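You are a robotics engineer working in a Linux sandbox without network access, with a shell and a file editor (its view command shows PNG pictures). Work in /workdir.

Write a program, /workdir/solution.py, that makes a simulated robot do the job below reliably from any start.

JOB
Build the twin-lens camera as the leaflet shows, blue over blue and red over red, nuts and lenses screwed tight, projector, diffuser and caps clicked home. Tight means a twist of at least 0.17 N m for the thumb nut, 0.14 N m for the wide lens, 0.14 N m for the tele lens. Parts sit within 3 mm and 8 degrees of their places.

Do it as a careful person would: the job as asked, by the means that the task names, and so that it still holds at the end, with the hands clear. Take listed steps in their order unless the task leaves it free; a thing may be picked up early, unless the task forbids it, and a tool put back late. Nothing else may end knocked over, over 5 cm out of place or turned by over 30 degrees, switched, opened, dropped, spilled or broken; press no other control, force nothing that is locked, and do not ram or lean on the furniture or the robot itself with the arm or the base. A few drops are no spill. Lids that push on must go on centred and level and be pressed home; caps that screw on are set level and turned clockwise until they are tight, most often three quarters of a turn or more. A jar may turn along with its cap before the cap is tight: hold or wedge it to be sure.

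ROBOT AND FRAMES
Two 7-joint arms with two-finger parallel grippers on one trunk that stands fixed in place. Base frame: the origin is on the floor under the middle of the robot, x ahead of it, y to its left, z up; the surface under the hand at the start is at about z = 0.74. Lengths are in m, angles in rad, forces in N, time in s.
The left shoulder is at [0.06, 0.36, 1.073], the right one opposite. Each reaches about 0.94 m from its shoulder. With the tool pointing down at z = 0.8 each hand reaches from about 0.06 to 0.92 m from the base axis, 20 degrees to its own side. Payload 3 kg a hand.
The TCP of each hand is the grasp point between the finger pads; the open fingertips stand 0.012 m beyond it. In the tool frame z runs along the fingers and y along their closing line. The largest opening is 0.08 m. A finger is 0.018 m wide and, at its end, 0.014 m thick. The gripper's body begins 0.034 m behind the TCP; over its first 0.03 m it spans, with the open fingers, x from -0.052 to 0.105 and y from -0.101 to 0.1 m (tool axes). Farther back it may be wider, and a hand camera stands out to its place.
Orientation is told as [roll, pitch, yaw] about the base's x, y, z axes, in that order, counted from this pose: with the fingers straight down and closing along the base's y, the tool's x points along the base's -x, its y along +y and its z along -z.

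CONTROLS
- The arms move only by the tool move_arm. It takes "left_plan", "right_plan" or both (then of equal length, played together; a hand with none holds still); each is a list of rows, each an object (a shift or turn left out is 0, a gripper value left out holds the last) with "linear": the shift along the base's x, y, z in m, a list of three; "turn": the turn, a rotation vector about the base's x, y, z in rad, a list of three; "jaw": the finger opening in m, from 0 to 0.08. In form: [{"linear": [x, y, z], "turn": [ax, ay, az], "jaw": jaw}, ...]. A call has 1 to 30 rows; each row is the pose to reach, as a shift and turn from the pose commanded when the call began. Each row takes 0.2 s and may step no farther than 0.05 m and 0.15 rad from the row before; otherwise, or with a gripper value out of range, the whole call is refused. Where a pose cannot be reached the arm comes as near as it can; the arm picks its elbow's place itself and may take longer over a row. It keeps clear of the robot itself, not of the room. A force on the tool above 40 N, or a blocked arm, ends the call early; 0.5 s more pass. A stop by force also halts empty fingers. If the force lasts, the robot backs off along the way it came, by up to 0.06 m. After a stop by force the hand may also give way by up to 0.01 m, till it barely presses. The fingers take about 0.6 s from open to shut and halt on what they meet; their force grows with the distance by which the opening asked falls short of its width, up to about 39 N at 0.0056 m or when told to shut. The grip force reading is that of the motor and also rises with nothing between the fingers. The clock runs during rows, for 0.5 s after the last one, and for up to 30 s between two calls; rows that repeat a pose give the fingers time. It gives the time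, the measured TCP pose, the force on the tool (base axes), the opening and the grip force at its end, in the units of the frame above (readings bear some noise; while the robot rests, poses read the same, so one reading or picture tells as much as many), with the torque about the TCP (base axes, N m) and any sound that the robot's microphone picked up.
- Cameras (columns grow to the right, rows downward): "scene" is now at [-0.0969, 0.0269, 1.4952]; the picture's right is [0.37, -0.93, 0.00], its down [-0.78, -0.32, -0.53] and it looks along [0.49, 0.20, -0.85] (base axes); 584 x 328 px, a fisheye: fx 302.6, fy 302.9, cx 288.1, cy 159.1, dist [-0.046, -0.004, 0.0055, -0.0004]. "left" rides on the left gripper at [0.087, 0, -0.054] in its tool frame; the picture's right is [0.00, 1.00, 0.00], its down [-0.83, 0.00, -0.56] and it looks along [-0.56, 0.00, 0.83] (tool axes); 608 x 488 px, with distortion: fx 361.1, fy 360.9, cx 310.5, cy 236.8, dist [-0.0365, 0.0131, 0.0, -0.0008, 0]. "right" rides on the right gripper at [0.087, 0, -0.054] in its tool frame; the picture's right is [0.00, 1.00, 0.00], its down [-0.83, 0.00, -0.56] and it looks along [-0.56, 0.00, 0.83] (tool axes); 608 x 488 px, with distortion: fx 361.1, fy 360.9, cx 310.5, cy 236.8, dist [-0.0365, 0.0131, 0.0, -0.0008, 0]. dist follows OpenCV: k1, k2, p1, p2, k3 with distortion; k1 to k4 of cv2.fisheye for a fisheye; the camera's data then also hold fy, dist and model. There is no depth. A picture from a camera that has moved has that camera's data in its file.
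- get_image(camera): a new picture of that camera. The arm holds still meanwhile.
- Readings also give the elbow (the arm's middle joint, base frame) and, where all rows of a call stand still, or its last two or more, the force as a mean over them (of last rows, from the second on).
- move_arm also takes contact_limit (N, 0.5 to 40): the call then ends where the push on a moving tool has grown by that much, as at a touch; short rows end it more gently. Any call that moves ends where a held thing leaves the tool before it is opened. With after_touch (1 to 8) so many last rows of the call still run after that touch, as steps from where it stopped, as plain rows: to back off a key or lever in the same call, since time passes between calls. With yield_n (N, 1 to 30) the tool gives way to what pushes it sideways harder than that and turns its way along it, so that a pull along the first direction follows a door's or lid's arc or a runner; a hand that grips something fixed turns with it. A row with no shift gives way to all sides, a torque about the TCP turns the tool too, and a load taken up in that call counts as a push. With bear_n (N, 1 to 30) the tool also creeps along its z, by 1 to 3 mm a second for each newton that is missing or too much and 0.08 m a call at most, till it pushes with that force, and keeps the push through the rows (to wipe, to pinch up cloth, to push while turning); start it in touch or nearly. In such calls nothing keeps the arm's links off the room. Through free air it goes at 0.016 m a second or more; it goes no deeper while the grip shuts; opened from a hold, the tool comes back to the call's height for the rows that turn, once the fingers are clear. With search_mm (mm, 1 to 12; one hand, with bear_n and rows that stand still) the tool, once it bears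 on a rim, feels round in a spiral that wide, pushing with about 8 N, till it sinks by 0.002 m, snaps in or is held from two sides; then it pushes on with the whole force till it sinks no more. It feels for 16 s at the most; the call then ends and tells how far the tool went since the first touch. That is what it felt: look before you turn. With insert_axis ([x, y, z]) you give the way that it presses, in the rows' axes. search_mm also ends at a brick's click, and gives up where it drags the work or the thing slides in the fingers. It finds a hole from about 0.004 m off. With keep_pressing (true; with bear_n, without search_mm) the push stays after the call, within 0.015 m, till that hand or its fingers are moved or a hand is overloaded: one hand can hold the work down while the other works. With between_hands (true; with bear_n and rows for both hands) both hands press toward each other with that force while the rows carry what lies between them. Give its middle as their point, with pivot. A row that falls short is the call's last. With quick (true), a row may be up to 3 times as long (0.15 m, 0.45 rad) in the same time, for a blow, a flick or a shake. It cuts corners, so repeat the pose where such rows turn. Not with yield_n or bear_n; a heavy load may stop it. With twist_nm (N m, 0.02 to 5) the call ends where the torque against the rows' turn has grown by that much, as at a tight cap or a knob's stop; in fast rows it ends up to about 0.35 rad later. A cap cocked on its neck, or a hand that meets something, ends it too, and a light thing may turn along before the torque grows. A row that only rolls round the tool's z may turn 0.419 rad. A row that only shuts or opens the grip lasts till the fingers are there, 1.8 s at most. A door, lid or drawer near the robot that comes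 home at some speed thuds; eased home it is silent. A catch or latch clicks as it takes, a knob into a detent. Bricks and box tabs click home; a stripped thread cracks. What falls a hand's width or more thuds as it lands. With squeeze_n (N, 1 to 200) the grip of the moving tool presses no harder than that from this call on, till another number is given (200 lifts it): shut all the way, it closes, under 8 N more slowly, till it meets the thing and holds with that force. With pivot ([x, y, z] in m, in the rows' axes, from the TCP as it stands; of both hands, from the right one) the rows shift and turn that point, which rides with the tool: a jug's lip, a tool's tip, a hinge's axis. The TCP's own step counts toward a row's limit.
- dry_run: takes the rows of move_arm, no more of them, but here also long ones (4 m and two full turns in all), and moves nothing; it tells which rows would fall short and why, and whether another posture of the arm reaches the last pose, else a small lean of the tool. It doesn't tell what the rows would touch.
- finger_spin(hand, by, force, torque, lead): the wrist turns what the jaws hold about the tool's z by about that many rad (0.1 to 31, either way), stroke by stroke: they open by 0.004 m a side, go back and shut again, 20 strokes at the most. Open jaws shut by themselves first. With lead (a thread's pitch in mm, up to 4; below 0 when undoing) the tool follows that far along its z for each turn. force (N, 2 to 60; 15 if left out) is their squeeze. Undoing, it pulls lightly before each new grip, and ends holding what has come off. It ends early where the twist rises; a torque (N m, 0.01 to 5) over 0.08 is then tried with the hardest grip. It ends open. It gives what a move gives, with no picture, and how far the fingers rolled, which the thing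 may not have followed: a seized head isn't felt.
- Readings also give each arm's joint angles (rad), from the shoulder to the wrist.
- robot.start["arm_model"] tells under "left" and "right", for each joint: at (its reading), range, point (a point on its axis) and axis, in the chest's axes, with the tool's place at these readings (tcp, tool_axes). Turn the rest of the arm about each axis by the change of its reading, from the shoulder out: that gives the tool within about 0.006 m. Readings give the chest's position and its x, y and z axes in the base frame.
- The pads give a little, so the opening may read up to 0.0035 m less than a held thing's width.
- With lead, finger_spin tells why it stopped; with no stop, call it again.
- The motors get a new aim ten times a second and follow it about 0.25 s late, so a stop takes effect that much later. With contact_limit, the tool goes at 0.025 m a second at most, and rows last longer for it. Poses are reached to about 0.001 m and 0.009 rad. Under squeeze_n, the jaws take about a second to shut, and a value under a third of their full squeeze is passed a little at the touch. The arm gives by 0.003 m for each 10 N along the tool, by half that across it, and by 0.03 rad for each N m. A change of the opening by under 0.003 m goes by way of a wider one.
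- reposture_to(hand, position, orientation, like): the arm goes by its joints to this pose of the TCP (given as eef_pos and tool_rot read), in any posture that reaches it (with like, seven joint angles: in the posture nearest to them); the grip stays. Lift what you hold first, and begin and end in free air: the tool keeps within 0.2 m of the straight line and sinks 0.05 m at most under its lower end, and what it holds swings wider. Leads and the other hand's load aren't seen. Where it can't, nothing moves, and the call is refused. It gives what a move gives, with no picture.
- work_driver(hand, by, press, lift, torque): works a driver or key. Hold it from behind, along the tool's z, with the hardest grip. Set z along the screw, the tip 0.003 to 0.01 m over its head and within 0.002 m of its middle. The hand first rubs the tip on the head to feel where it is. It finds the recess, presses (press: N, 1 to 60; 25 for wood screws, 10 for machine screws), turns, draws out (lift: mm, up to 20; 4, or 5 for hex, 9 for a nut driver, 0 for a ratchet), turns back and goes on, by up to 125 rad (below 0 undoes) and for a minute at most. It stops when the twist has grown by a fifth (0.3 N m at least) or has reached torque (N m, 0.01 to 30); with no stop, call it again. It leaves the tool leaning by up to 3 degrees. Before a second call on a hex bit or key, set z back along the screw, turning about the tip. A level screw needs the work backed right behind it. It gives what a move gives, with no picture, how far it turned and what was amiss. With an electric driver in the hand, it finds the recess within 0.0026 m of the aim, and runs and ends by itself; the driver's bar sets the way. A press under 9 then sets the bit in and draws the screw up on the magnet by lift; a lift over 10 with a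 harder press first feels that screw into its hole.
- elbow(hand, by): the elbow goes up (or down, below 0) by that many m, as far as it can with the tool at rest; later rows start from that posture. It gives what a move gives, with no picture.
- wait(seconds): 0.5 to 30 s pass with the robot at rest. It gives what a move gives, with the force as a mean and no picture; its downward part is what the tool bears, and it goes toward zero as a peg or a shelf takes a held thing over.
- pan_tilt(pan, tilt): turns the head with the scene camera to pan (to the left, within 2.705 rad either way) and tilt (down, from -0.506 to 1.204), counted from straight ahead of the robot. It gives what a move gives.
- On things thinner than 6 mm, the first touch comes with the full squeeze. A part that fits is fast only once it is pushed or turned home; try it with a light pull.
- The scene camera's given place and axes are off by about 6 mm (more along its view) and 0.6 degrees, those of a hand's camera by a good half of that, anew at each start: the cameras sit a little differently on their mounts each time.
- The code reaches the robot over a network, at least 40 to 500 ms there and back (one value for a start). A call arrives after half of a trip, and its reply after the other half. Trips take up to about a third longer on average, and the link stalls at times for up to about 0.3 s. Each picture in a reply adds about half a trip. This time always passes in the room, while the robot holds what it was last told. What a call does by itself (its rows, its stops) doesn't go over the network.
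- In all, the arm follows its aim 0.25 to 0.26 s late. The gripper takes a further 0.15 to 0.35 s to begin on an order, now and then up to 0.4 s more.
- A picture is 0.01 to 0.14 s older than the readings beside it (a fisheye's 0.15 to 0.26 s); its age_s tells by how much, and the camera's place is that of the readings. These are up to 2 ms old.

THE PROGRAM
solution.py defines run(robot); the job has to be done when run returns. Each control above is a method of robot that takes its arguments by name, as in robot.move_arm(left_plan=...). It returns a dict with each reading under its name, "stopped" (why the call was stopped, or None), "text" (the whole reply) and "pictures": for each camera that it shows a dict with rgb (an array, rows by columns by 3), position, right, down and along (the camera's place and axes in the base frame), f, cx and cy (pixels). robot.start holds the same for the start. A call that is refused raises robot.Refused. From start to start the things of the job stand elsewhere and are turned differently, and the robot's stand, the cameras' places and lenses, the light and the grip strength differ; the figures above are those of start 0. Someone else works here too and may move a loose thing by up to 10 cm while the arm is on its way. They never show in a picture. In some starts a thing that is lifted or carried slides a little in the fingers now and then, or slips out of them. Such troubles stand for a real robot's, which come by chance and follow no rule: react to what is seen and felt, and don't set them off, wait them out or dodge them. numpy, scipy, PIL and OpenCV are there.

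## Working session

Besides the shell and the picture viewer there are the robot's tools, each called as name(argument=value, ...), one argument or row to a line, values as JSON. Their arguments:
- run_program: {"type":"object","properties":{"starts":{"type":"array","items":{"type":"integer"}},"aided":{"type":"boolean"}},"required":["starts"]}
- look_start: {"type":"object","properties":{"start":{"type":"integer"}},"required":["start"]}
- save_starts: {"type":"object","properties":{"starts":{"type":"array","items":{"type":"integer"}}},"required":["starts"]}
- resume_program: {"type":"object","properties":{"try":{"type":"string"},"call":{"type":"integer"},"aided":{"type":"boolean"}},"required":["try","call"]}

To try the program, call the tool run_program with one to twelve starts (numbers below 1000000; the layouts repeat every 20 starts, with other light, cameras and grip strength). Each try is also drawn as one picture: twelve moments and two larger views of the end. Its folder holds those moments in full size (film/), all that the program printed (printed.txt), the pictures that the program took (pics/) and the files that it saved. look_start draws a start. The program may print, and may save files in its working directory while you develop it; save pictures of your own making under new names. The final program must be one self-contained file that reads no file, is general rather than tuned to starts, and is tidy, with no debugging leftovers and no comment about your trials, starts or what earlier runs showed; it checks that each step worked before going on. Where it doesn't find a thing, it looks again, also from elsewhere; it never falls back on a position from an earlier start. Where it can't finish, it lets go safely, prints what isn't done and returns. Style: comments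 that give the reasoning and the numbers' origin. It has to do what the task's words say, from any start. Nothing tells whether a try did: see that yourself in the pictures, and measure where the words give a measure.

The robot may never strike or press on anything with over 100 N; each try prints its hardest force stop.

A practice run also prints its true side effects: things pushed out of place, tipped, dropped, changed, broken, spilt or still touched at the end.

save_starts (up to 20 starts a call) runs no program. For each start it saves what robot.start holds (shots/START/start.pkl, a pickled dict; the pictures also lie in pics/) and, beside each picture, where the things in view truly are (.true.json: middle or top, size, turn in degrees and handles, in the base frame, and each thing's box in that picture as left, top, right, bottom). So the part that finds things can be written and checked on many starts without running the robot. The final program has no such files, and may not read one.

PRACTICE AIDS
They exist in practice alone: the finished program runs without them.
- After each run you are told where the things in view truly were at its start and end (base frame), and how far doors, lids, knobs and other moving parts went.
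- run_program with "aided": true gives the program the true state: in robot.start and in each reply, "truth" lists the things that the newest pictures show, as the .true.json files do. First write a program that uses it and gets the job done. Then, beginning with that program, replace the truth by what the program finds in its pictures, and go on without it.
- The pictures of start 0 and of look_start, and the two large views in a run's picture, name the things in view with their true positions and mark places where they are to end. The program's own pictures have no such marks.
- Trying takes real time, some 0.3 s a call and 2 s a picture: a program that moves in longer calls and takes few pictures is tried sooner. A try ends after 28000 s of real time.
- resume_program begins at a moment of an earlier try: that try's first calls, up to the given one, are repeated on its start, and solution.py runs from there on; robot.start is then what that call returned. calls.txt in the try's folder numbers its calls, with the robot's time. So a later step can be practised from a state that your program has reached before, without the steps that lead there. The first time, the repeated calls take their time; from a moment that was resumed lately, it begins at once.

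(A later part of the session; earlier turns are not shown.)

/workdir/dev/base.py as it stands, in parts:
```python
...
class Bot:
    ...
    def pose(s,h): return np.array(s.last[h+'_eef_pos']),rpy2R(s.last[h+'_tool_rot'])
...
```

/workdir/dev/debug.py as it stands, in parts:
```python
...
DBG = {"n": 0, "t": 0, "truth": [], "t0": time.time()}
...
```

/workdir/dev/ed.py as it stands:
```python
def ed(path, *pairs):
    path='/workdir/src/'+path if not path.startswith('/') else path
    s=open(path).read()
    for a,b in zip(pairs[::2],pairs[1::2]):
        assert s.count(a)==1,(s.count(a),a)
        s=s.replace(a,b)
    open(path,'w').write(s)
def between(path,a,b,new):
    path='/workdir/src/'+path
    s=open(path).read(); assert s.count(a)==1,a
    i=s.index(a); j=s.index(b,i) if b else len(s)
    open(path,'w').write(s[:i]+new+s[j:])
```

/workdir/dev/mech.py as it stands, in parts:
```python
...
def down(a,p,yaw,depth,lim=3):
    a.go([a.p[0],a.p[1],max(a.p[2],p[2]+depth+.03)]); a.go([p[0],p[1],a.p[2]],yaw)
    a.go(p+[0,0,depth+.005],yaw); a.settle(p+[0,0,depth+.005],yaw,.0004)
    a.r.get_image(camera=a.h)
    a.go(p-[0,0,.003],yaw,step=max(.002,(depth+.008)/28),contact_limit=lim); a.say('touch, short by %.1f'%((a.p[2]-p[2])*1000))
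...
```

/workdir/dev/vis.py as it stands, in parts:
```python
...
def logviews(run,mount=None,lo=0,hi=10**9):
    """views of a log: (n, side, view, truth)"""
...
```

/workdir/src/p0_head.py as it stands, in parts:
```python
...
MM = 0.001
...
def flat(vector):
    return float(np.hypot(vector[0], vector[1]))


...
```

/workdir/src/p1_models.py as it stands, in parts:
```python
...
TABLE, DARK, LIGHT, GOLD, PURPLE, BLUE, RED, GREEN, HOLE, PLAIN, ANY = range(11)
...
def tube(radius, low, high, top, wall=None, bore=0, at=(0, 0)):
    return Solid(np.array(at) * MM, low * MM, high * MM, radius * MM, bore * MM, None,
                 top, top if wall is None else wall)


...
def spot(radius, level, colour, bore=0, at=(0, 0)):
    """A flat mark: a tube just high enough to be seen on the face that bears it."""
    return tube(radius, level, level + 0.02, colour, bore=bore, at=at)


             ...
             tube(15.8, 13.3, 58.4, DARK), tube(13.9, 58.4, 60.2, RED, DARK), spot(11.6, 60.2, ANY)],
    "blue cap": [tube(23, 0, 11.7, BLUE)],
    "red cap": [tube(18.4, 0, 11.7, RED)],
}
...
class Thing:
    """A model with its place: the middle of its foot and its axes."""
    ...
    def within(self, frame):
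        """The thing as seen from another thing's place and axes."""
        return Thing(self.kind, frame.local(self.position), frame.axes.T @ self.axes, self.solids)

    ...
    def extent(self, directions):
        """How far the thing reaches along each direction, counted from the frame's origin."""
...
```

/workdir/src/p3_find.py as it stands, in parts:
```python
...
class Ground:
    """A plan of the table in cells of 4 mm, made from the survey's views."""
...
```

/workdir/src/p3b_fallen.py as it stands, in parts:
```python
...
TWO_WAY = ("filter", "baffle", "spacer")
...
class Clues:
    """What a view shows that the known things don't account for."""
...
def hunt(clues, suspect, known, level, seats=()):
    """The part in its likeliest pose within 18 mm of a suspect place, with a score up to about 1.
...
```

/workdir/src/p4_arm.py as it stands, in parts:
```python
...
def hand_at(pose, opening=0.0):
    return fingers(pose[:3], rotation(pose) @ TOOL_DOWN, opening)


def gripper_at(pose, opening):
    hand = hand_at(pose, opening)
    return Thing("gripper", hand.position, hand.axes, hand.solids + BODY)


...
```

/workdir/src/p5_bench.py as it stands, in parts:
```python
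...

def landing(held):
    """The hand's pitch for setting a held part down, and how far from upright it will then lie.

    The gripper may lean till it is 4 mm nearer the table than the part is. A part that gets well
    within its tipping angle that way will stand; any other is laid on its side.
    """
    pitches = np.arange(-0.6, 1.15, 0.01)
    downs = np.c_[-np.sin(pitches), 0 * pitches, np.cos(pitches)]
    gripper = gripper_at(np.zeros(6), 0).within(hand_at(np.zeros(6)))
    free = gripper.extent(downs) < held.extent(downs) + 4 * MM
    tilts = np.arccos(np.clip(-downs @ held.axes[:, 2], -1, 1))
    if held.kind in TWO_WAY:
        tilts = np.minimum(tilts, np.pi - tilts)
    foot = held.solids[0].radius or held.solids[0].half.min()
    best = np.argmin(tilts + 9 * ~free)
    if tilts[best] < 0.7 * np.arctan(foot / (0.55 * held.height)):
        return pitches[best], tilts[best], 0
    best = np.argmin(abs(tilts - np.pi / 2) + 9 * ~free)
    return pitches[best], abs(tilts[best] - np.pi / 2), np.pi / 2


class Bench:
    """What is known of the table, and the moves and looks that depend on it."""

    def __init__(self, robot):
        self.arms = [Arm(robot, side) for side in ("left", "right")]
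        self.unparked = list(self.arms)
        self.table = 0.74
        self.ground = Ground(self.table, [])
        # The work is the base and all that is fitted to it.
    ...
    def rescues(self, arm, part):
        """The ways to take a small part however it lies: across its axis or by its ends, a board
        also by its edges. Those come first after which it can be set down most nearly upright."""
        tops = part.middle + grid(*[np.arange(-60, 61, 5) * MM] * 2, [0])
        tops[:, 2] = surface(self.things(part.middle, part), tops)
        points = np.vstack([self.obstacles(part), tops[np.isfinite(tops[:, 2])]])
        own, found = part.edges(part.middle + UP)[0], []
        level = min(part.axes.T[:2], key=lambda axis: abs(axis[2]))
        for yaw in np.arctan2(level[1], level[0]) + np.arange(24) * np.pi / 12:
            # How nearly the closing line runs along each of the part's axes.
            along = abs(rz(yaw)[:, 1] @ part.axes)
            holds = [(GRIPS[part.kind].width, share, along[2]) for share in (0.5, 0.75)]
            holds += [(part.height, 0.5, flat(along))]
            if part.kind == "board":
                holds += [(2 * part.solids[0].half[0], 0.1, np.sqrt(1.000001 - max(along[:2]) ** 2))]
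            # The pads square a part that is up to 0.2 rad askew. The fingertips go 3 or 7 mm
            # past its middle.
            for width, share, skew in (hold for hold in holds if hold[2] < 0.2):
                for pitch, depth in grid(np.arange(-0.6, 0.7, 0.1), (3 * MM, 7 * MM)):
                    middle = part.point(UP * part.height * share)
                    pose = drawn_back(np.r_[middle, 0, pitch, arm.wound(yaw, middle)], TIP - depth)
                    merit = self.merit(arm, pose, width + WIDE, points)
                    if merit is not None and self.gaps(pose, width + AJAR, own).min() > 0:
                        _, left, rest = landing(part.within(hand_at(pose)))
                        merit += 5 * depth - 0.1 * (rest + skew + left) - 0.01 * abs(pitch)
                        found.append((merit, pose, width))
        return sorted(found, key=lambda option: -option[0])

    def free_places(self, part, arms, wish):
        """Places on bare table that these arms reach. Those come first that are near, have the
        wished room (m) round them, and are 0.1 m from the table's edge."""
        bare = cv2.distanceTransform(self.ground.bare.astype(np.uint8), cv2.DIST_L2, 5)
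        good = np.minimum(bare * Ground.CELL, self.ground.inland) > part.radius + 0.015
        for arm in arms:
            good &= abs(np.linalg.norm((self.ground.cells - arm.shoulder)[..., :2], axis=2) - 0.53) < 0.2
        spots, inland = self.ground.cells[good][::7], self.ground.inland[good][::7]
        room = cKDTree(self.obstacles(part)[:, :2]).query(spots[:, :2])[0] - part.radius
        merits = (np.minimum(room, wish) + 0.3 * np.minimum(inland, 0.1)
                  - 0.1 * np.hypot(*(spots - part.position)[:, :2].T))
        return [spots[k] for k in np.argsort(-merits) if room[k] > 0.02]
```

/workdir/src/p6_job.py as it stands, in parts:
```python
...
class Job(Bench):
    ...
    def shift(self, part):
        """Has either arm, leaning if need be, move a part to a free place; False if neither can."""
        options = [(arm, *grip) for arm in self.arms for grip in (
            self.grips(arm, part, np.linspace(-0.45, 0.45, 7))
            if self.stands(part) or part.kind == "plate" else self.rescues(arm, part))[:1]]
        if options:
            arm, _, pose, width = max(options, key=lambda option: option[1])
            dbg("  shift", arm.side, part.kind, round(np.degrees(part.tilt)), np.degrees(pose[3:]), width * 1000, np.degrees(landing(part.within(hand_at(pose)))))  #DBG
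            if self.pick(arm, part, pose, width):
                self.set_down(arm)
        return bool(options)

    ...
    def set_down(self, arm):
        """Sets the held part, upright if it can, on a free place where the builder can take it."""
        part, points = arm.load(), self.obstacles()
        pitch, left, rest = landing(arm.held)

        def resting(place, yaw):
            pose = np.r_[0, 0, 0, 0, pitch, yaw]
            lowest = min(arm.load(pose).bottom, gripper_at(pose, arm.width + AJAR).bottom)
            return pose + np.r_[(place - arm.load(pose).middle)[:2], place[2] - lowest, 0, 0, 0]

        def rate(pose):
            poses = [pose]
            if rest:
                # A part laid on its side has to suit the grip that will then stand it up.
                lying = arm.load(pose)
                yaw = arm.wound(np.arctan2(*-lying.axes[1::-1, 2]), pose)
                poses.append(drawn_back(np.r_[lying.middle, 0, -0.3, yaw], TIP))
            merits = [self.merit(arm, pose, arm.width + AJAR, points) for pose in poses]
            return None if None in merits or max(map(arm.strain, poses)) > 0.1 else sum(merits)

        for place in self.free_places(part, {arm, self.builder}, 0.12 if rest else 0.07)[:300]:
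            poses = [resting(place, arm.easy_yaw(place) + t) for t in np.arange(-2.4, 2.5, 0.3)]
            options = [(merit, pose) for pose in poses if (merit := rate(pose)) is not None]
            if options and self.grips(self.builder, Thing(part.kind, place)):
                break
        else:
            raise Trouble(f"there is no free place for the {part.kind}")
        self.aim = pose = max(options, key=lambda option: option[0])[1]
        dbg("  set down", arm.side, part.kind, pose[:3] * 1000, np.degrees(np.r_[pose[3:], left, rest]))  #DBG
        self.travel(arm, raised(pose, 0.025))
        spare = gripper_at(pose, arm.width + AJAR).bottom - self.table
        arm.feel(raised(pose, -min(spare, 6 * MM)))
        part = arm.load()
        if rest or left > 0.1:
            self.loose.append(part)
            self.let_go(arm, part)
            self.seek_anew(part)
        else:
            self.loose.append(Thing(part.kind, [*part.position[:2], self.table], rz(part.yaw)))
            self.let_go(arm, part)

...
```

View /tmp/a.png

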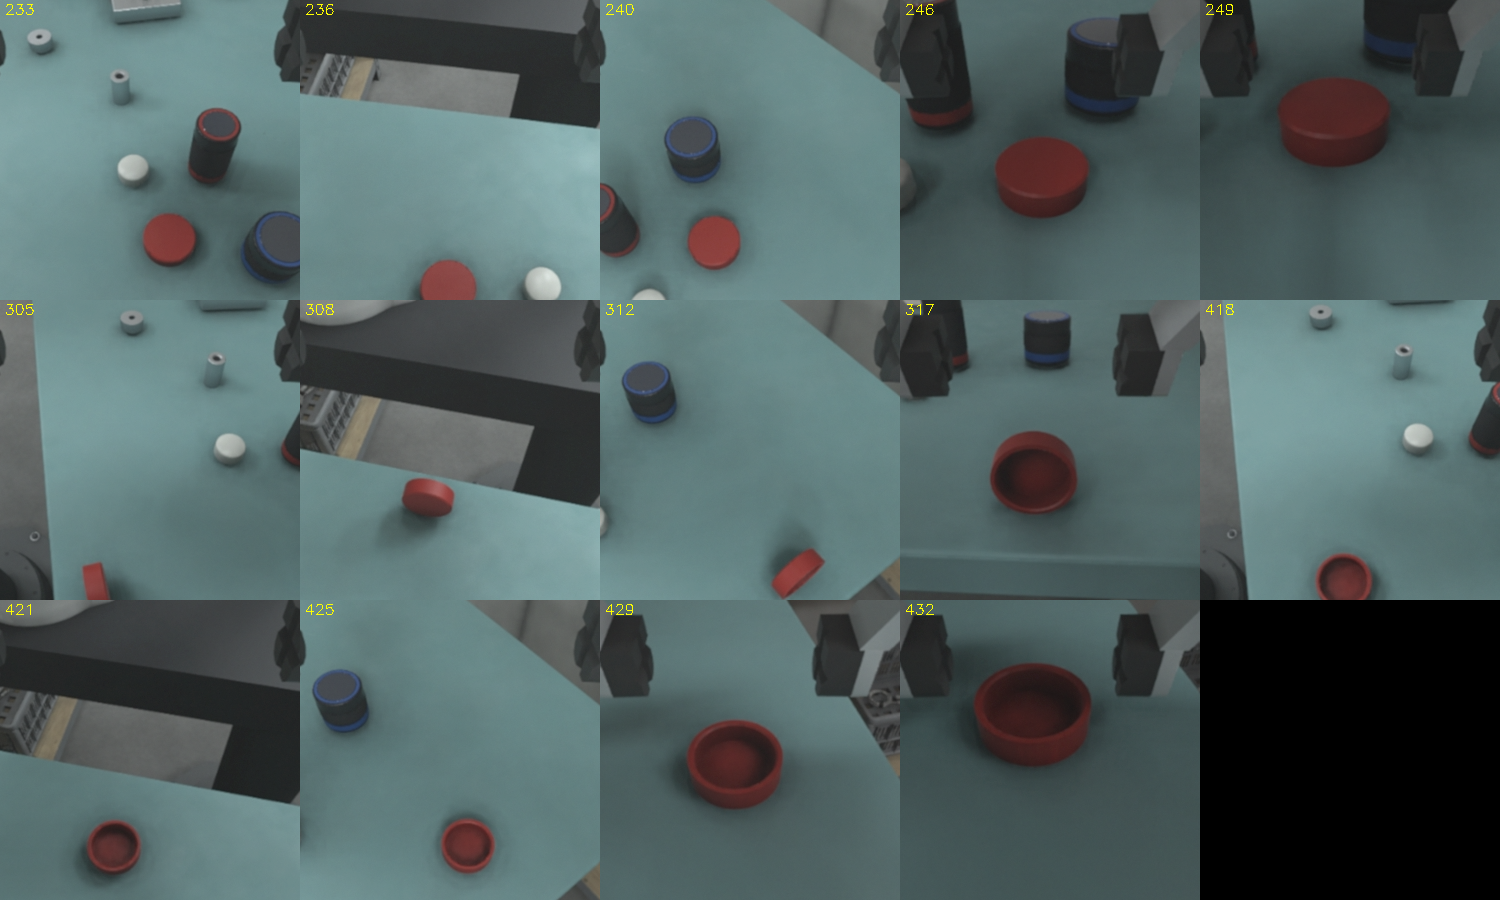

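```bash
cd /workdir/dev; cat ed.py; cat t_hunt.py | head -60; cat drops.py | head -40
```

```text
def ed(path, *pairs):
    path='/workdir/src/'+path if not path.startswith('/') else path
    s=open(path).read()
    for a,b in zip(pairs[::2],pairs[1::2]):
        assert s.count(a)==1,(s.count(a),a)
        s=s.replace(a,b)
    open(path,'w').write(s)
def between(path,a,b,new):
    path='/workdir/src/'+path
    s=open(path).read(); assert s.count(a)==1,a
    i=s.index(a); j=s.index(b,i) if b else len(s)
    open(path,'w').write(s[:i]+new+s[j:])
from drops import *
import time,vis,copy
D=load_drops(os.environ.get('RUNS','025_*'))
def ground_of(run,mounts):
    c='/tmp/ground2_%s.pkl'%run
    if not os.path.exists(c):
        pickle.dump(Ground(.74,logviews(run,mounts,0,60)).__dict__,open(c,'wb'))
    g=Ground.__new__(Ground); g.__dict__=pickle.load(open(c,'rb')); return g
LUMA,CHROMA=float(os.environ.get('L',1)),float(os.environ.get('C',1))
def boost(v):
    m=v.rgb.mean(2,keepdims=True); v.rgb=(m*LUMA+cv2.GaussianBlur(v.rgb-m,(0,0),float(os.environ.get('B',0.01)))*CHROMA).astype(np.float32); return v
def one(i,kind,V,K,t,g,at):
    t0=time.time()
    C=[Clues(boost(v),K,g) for v in V]
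    S=suspects(C,kind,K,g.around(at,.15)); d=[flat(s.position-t['centre'])*1000 for s in S]
    k=int(np.argmin(d)) if S else -1
    line='%2d %-9s %3d rank %d/%d d %2.0f sh %.2f '%(i,kind,t['tilt'],k,len(S),d[k],S[k].sh)
    hunt(C,S[k],K,.74); F=[f[1:] for f in sorted(DBG["hunt"],key=lambda f:-f[0])]
    good=lambda f: np.linalg.norm(f[-1].middle-t['centre'])<.003 and min(abs(np.degrees(f[-1].tilt)-t['tilt']),abs(180-np.degrees(f[-1].tilt)-t['tilt']) if kind in TWO_WAY else 99)<12
    s=lambda f:'%.2f (%.2f %.2f %.2f %.1f) t%.0f e%.1f'%(f[0],*f[1].info,np.degrees(f[-1].tilt),1000*np.linalg.norm(f[-1].middle-t['centre']))
    G=[f for f in F if good(f)]; B=[f for f in F if not good(f)]
    line+='%2.0fs %s %s | bad: %s'%(time.time()-t0,'OK' if good(F[0]) else 'XX',s(G[0]) if G else None,s(B[0]) if B else None)
    if os.environ.get('OTHER'): line+=' others '+' '.join('%.2f'%hunt(C,o,K,.74)[0] for o in [o for o,e in zip(S,d) if e>25][:2])
    print(line,flush=True)
idx=[int(a) for a in sys.argv[1:]] or [i for i in range(len(D)) if i not in (8,10,17,34)]+[100,101,102,103]
for i in idx:
    if i<100:
        x=D[i]; one(i,x['kind'],views_of(x),known_of(x),truth_of(x),ground_of(x['run'],x['mounts']),x['at'])
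    else:
        M={'left':np.array([-3.5,-40.2,-101.9,-1.9,-6.1,3.9])/1000,'right':np.array([-1.9,-42.1,-94.1,-4.7,-4.7,-0.7])/1000}
        lo,hi,at=((630,640,(.400,.422)),(712,722,(.388,.434)),(1049,1059,(.384,.438)),(1100,1111,(.384,.438)))[i-100]
        V=logviews('029_start137',M,lo,hi)[-3:]; at=np.r_[at,.74]
        t=min((t for v in V for t in v.truth if t['name']=='spacer'),key=lambda t:flat(at-t['centre']))
        one(i,'spacer',V,[],t,ground_of('029_start137',M),at)
from vis import *
import os
def load_drops(runs='025_*'):
    out=[]
    for d in sorted(glob.glob('/workdir/runs/'+runs)):
        cache='/tmp/drops_%s.pkl'%os.path.basename(d)
        if not os.path.exists(cache):
            D=[]
            with open(d+'/drops.pkl','rb') as f:
                while True:
                    try: D.append(pickle.load(f))
                    except EOFError: break
            L=readlog(d); byn={n:(name,k,e) for n,name,k,e in L}
            for x in D:
                x['pics']=[(byn[n][1]['camera'],byn[n][2]['pictures'][byn[n][1]['camera']],{a:b for a,b in byn[n-1][2].items() if a!='pictures'},byn[n][2].get('truth')) for n in x['ns']]
                x['run']=os.path.basename(d)
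            pickle.dump(D,open(cache,'wb'))
        out+=pickle.load(open(cache,'rb'))
    return out
def views_of(x):
    return [View(p,hand_of(e,h),x['mounts'][h]) for h,p,e,t in x['pics']]
def known_of(x,names=('work','loose','fixed')):
    return [Thing(k,p,a,RAILS if k=='rails' else None) for n in names for k,p,a in x['known'][n]]
def truth_of(x):
    T=[t for p in x['pics'] for t in p[3] or [] if t['name']==NAMES[x['kind']]]
    return min(T,key=lambda t:flat(x['at']-t['centre']))
if __name__=='__main__':
    D=load_drops(); ims=[]
    for i,x in enumerate(D):
        t=truth_of(x); print(i,x['run'][4:],x['kind'],np.round(np.array(t['centre'])*1000),t['tilt'])
        if t['tilt']>3 or t['centre'][2]>0.772:
            row=[]
            for v in views_of(x):
                u=v.project(np.array(t['centre']))
                row.append(gam(up(cv2.getRectSubPix(v.rgb.astype(np.uint8),(90,90),tuple(u.tolist())),1.8),0.75))
            im=np.ascontiguousarray(np.hstack(row)); cv2.putText(im,'%d %s %d'%(i,x['kind'],t['tilt']),(3,12),0,0.45,(255,255,0)); ims.append(im)
    save('a',util.grid(ims,3))
```

```bash
cd /workdir/dev; cat > /tmp/e.py <<'E'
from ed import *
ed('p1_models.py','''    "blue cap": [tube(23, 0, 11.7, BLUE)],
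    "red cap": [tube(18.4, 0, 11.7, RED)],''','''    # Only the rim of its hollow tells that a cap lies upside down.
    "blue cap": [tube(23, 0, 11.7, BLUE), spot(20.1, -0.02, ANY)],
    "red cap": [tube(18.4, 0, 11.7, RED), spot(15.8, -0.02, ANY)],''')
between('p5_bench.py','def landing(held):','class Bench:','''def landing(held):
    """How to set a held part down: the hand's pitch, the part's remaining lean as a share of the
    angle at which it would tip, and whether it will stand.

    The gripper may lean till it is 4 mm nearer the table than the part is. A part that gets well
    within its tipping angle that way will stand; any other is laid on its side.
    """
    pitches = np.arange(-0.6, 1.15, 0.01)
    downs = np.c_[-np.sin(pitches), 0 * pitches, np.cos(pitches)]
    gripper = gripper_at(np.zeros(6), 0).within(hand_at(np.zeros(6)))
    blocked = 9 * (gripper.extent(downs) > held.extent(downs) + 4 * MM)
    tilts = np.arccos(np.clip(-downs @ held.axes[:, 2], -1, 1))
    if held.kind in TWO_WAY:
        tilts = np.minimum(tilts, np.pi - tilts)
    foot = held.solids[0].radius or held.solids[0].half.min()
    leans = tilts / np.arctan(foot / (0.55 * held.height)) + blocked
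    stands = leans.min() < 0.7
    if not stands:
        leans = abs(tilts - np.pi / 2) / np.arctan(held.height / 2 / held.radius) + blocked
    return pitches[leans.argmin()], leans.min(), stands


''')
ed('p5_bench.py','''                        _, left, rest = landing(part.within(hand_at(pose)))
                        merit += 5 * depth - 0.1 * (rest + skew + left) - 0.01 * abs(pitch)
''','''                        _, lean, stands = landing(part.within(hand_at(pose)))
                        merit += 0.2 * stands - 0.05 * lean ** 2 - 0.01 * abs(pitch)
                        merit += 5 * depth - 0.1 * skew
''','0.3 * np.minimum(inland, 0.1)','0.6 * np.minimum(inland, 0.1)')
ed('p6_job.py','pitch, left, rest = landing(arm.held)','pitch, lean, stands = landing(arm.held)',
 '            if rest:\n','            if not stands:\n','0.12 if rest else 0.07','0.07 if stands else 0.12',
 'np.degrees(np.r_[pose[3:], left, rest]))','np.degrees(pose[3:]), round(lean, 2), stands)','if rest or left > 0.1:','if lean > 0.1 or not stands:',
 'np.degrees(landing(part.within(hand_at(pose))))','np.array(landing(part.within(hand_at(pose)))) * (57.3, 100, 1)')
E
./py /tmp/e.py; cd ..; ./build.sh; cd dev; cat > /tmp/t.py <<'E'
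from drops import *
M={'left':np.array([-3.5,-40.2,-101.9,-1.9,-6.1,3.9])/1000,'right':np.array([-1.9,-42.1,-94.1,-4.7,-4.7,-0.7])/1000}
run='031_start137'
g=Ground(.74,logviews(run,M,0,60))
for lo,hi,at in ((230,240,(.447,-.152)),(264,274,(.29,-.189)),(300,312,(.317,-.186)),(340,351,(.377,-.182)),(380,390,(.343,-.186)),(414,425,(.351,-.192))):
    V=logviews(run,M,lo,hi)[-3:]; at=np.r_[at,.74]
    t=min((t for v in V for t in v.truth if t['name']=='lens cap'),key=lambda t:flat(at-t['centre']))
    C=[Clues(v,[],g) for v in V]
    hunt(C,Thing('red cap',at),[],.74); F=sorted(DBG["hunt"],key=lambda f:-f[0])
    print(t['tilt'],[(round(f[0]),round(f[1],2),round(np.degrees(f[2].tilt))) for f in F[:8]])
E
./py /tmp/t.py; ./py t_hunt.py 2>&1 | grep -e cap -e XX
```

```text
1959 solution.py
0 [(126, np.float64(0.94), 0), (118, np.float64(0.9), 1), (116, np.float64(0.9), 1), (116, np.float64(0.89), 1), (116, np.float64(0.89), 1), (115, np.float64(0.89), 2), (113, np.float64(0.88), 2), (112, np.float64(0.88), 3)]
180 [(174, np.float64(0.84), 180), (161, np.float64(0.8), 177), (159, np.float64(0.8), 176), (159, np.float64(0.8), 176), (158, np.float64(0.79), 177), (150, np.float64(0.77), 177), (101, np.float64(0.83), 2), (93, np.float64(0.78), 5)]
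90 [(165, np.float64(0.95), 90), (163, np.float64(0.94), 90), (162, np.float64(0.93), 90), (161, np.float64(0.93), 90), (134, np.float64(0.77), 90), (131, np.float64(0.76), 90), (129, np.float64(0.75), 90), (121, np.float64(0.74), 91)]
180 [(190, np.float64(0.88), 180), (184, np.float64(0.86), 179), (183, np.float64(0.86), 178), (181, np.float64(0.86), 178), (180, np.float64(0.86), 178), (180, np.float64(0.85), 179), (127, np.float64(0.95), 0), (123, np.float64(0.92), 4)]
180 [(195, np.float64(0.89), 180), (181, np.float64(0.86), 178), (179, np.float64(0.85), 179), (178, np.float64(0.85), 178), (176, np.float64(0.84), 179), (126, np.float64(0.94), 0), (121, np.float64(0.92), 5), (121, np.float64(0.92), 4)]
180 [(198, np.float64(0.91), 180), (185, np.float64(0.87), 178), (183, np.float64(0.86), 178), (182, np.float64(0.86), 178), (182, np.float64(0.86), 178), (182, np.float64(0.86), 179), (132, np.float64(0.97), 0), (124, np.float64(0.93), 5)]
```

```bash
cd /workdir/dev; timeout 300 ./py t_hunt.py 0 1 2 2>&1 | tail -5
```

```text
 0 nut        90 rank 0/7 d  1 sh 0.51  9s OK 0.78 (0.79 0.86 1.00 0.6) t91 e0.6 | bad: 0.66 (0.66 0.89 0.98 0.9) t87 e3.8
 1 nut         0 rank 0/2 d  0 sh 0.69  8s OK 0.97 (0.89 0.95 0.96 0.2) t0 e0.4 | bad: 0.57 (0.60 0.94 0.95 3.9) t180 e3.9
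 2 diffuser  180 rank 0/3 d  1 sh 0.73  9s OK 0.93 (0.83 0.94 1.00 1.1) t180 e1.1 | bad: 1.02 (0.93 0.95 0.99 1.8) t0 e2.0
```

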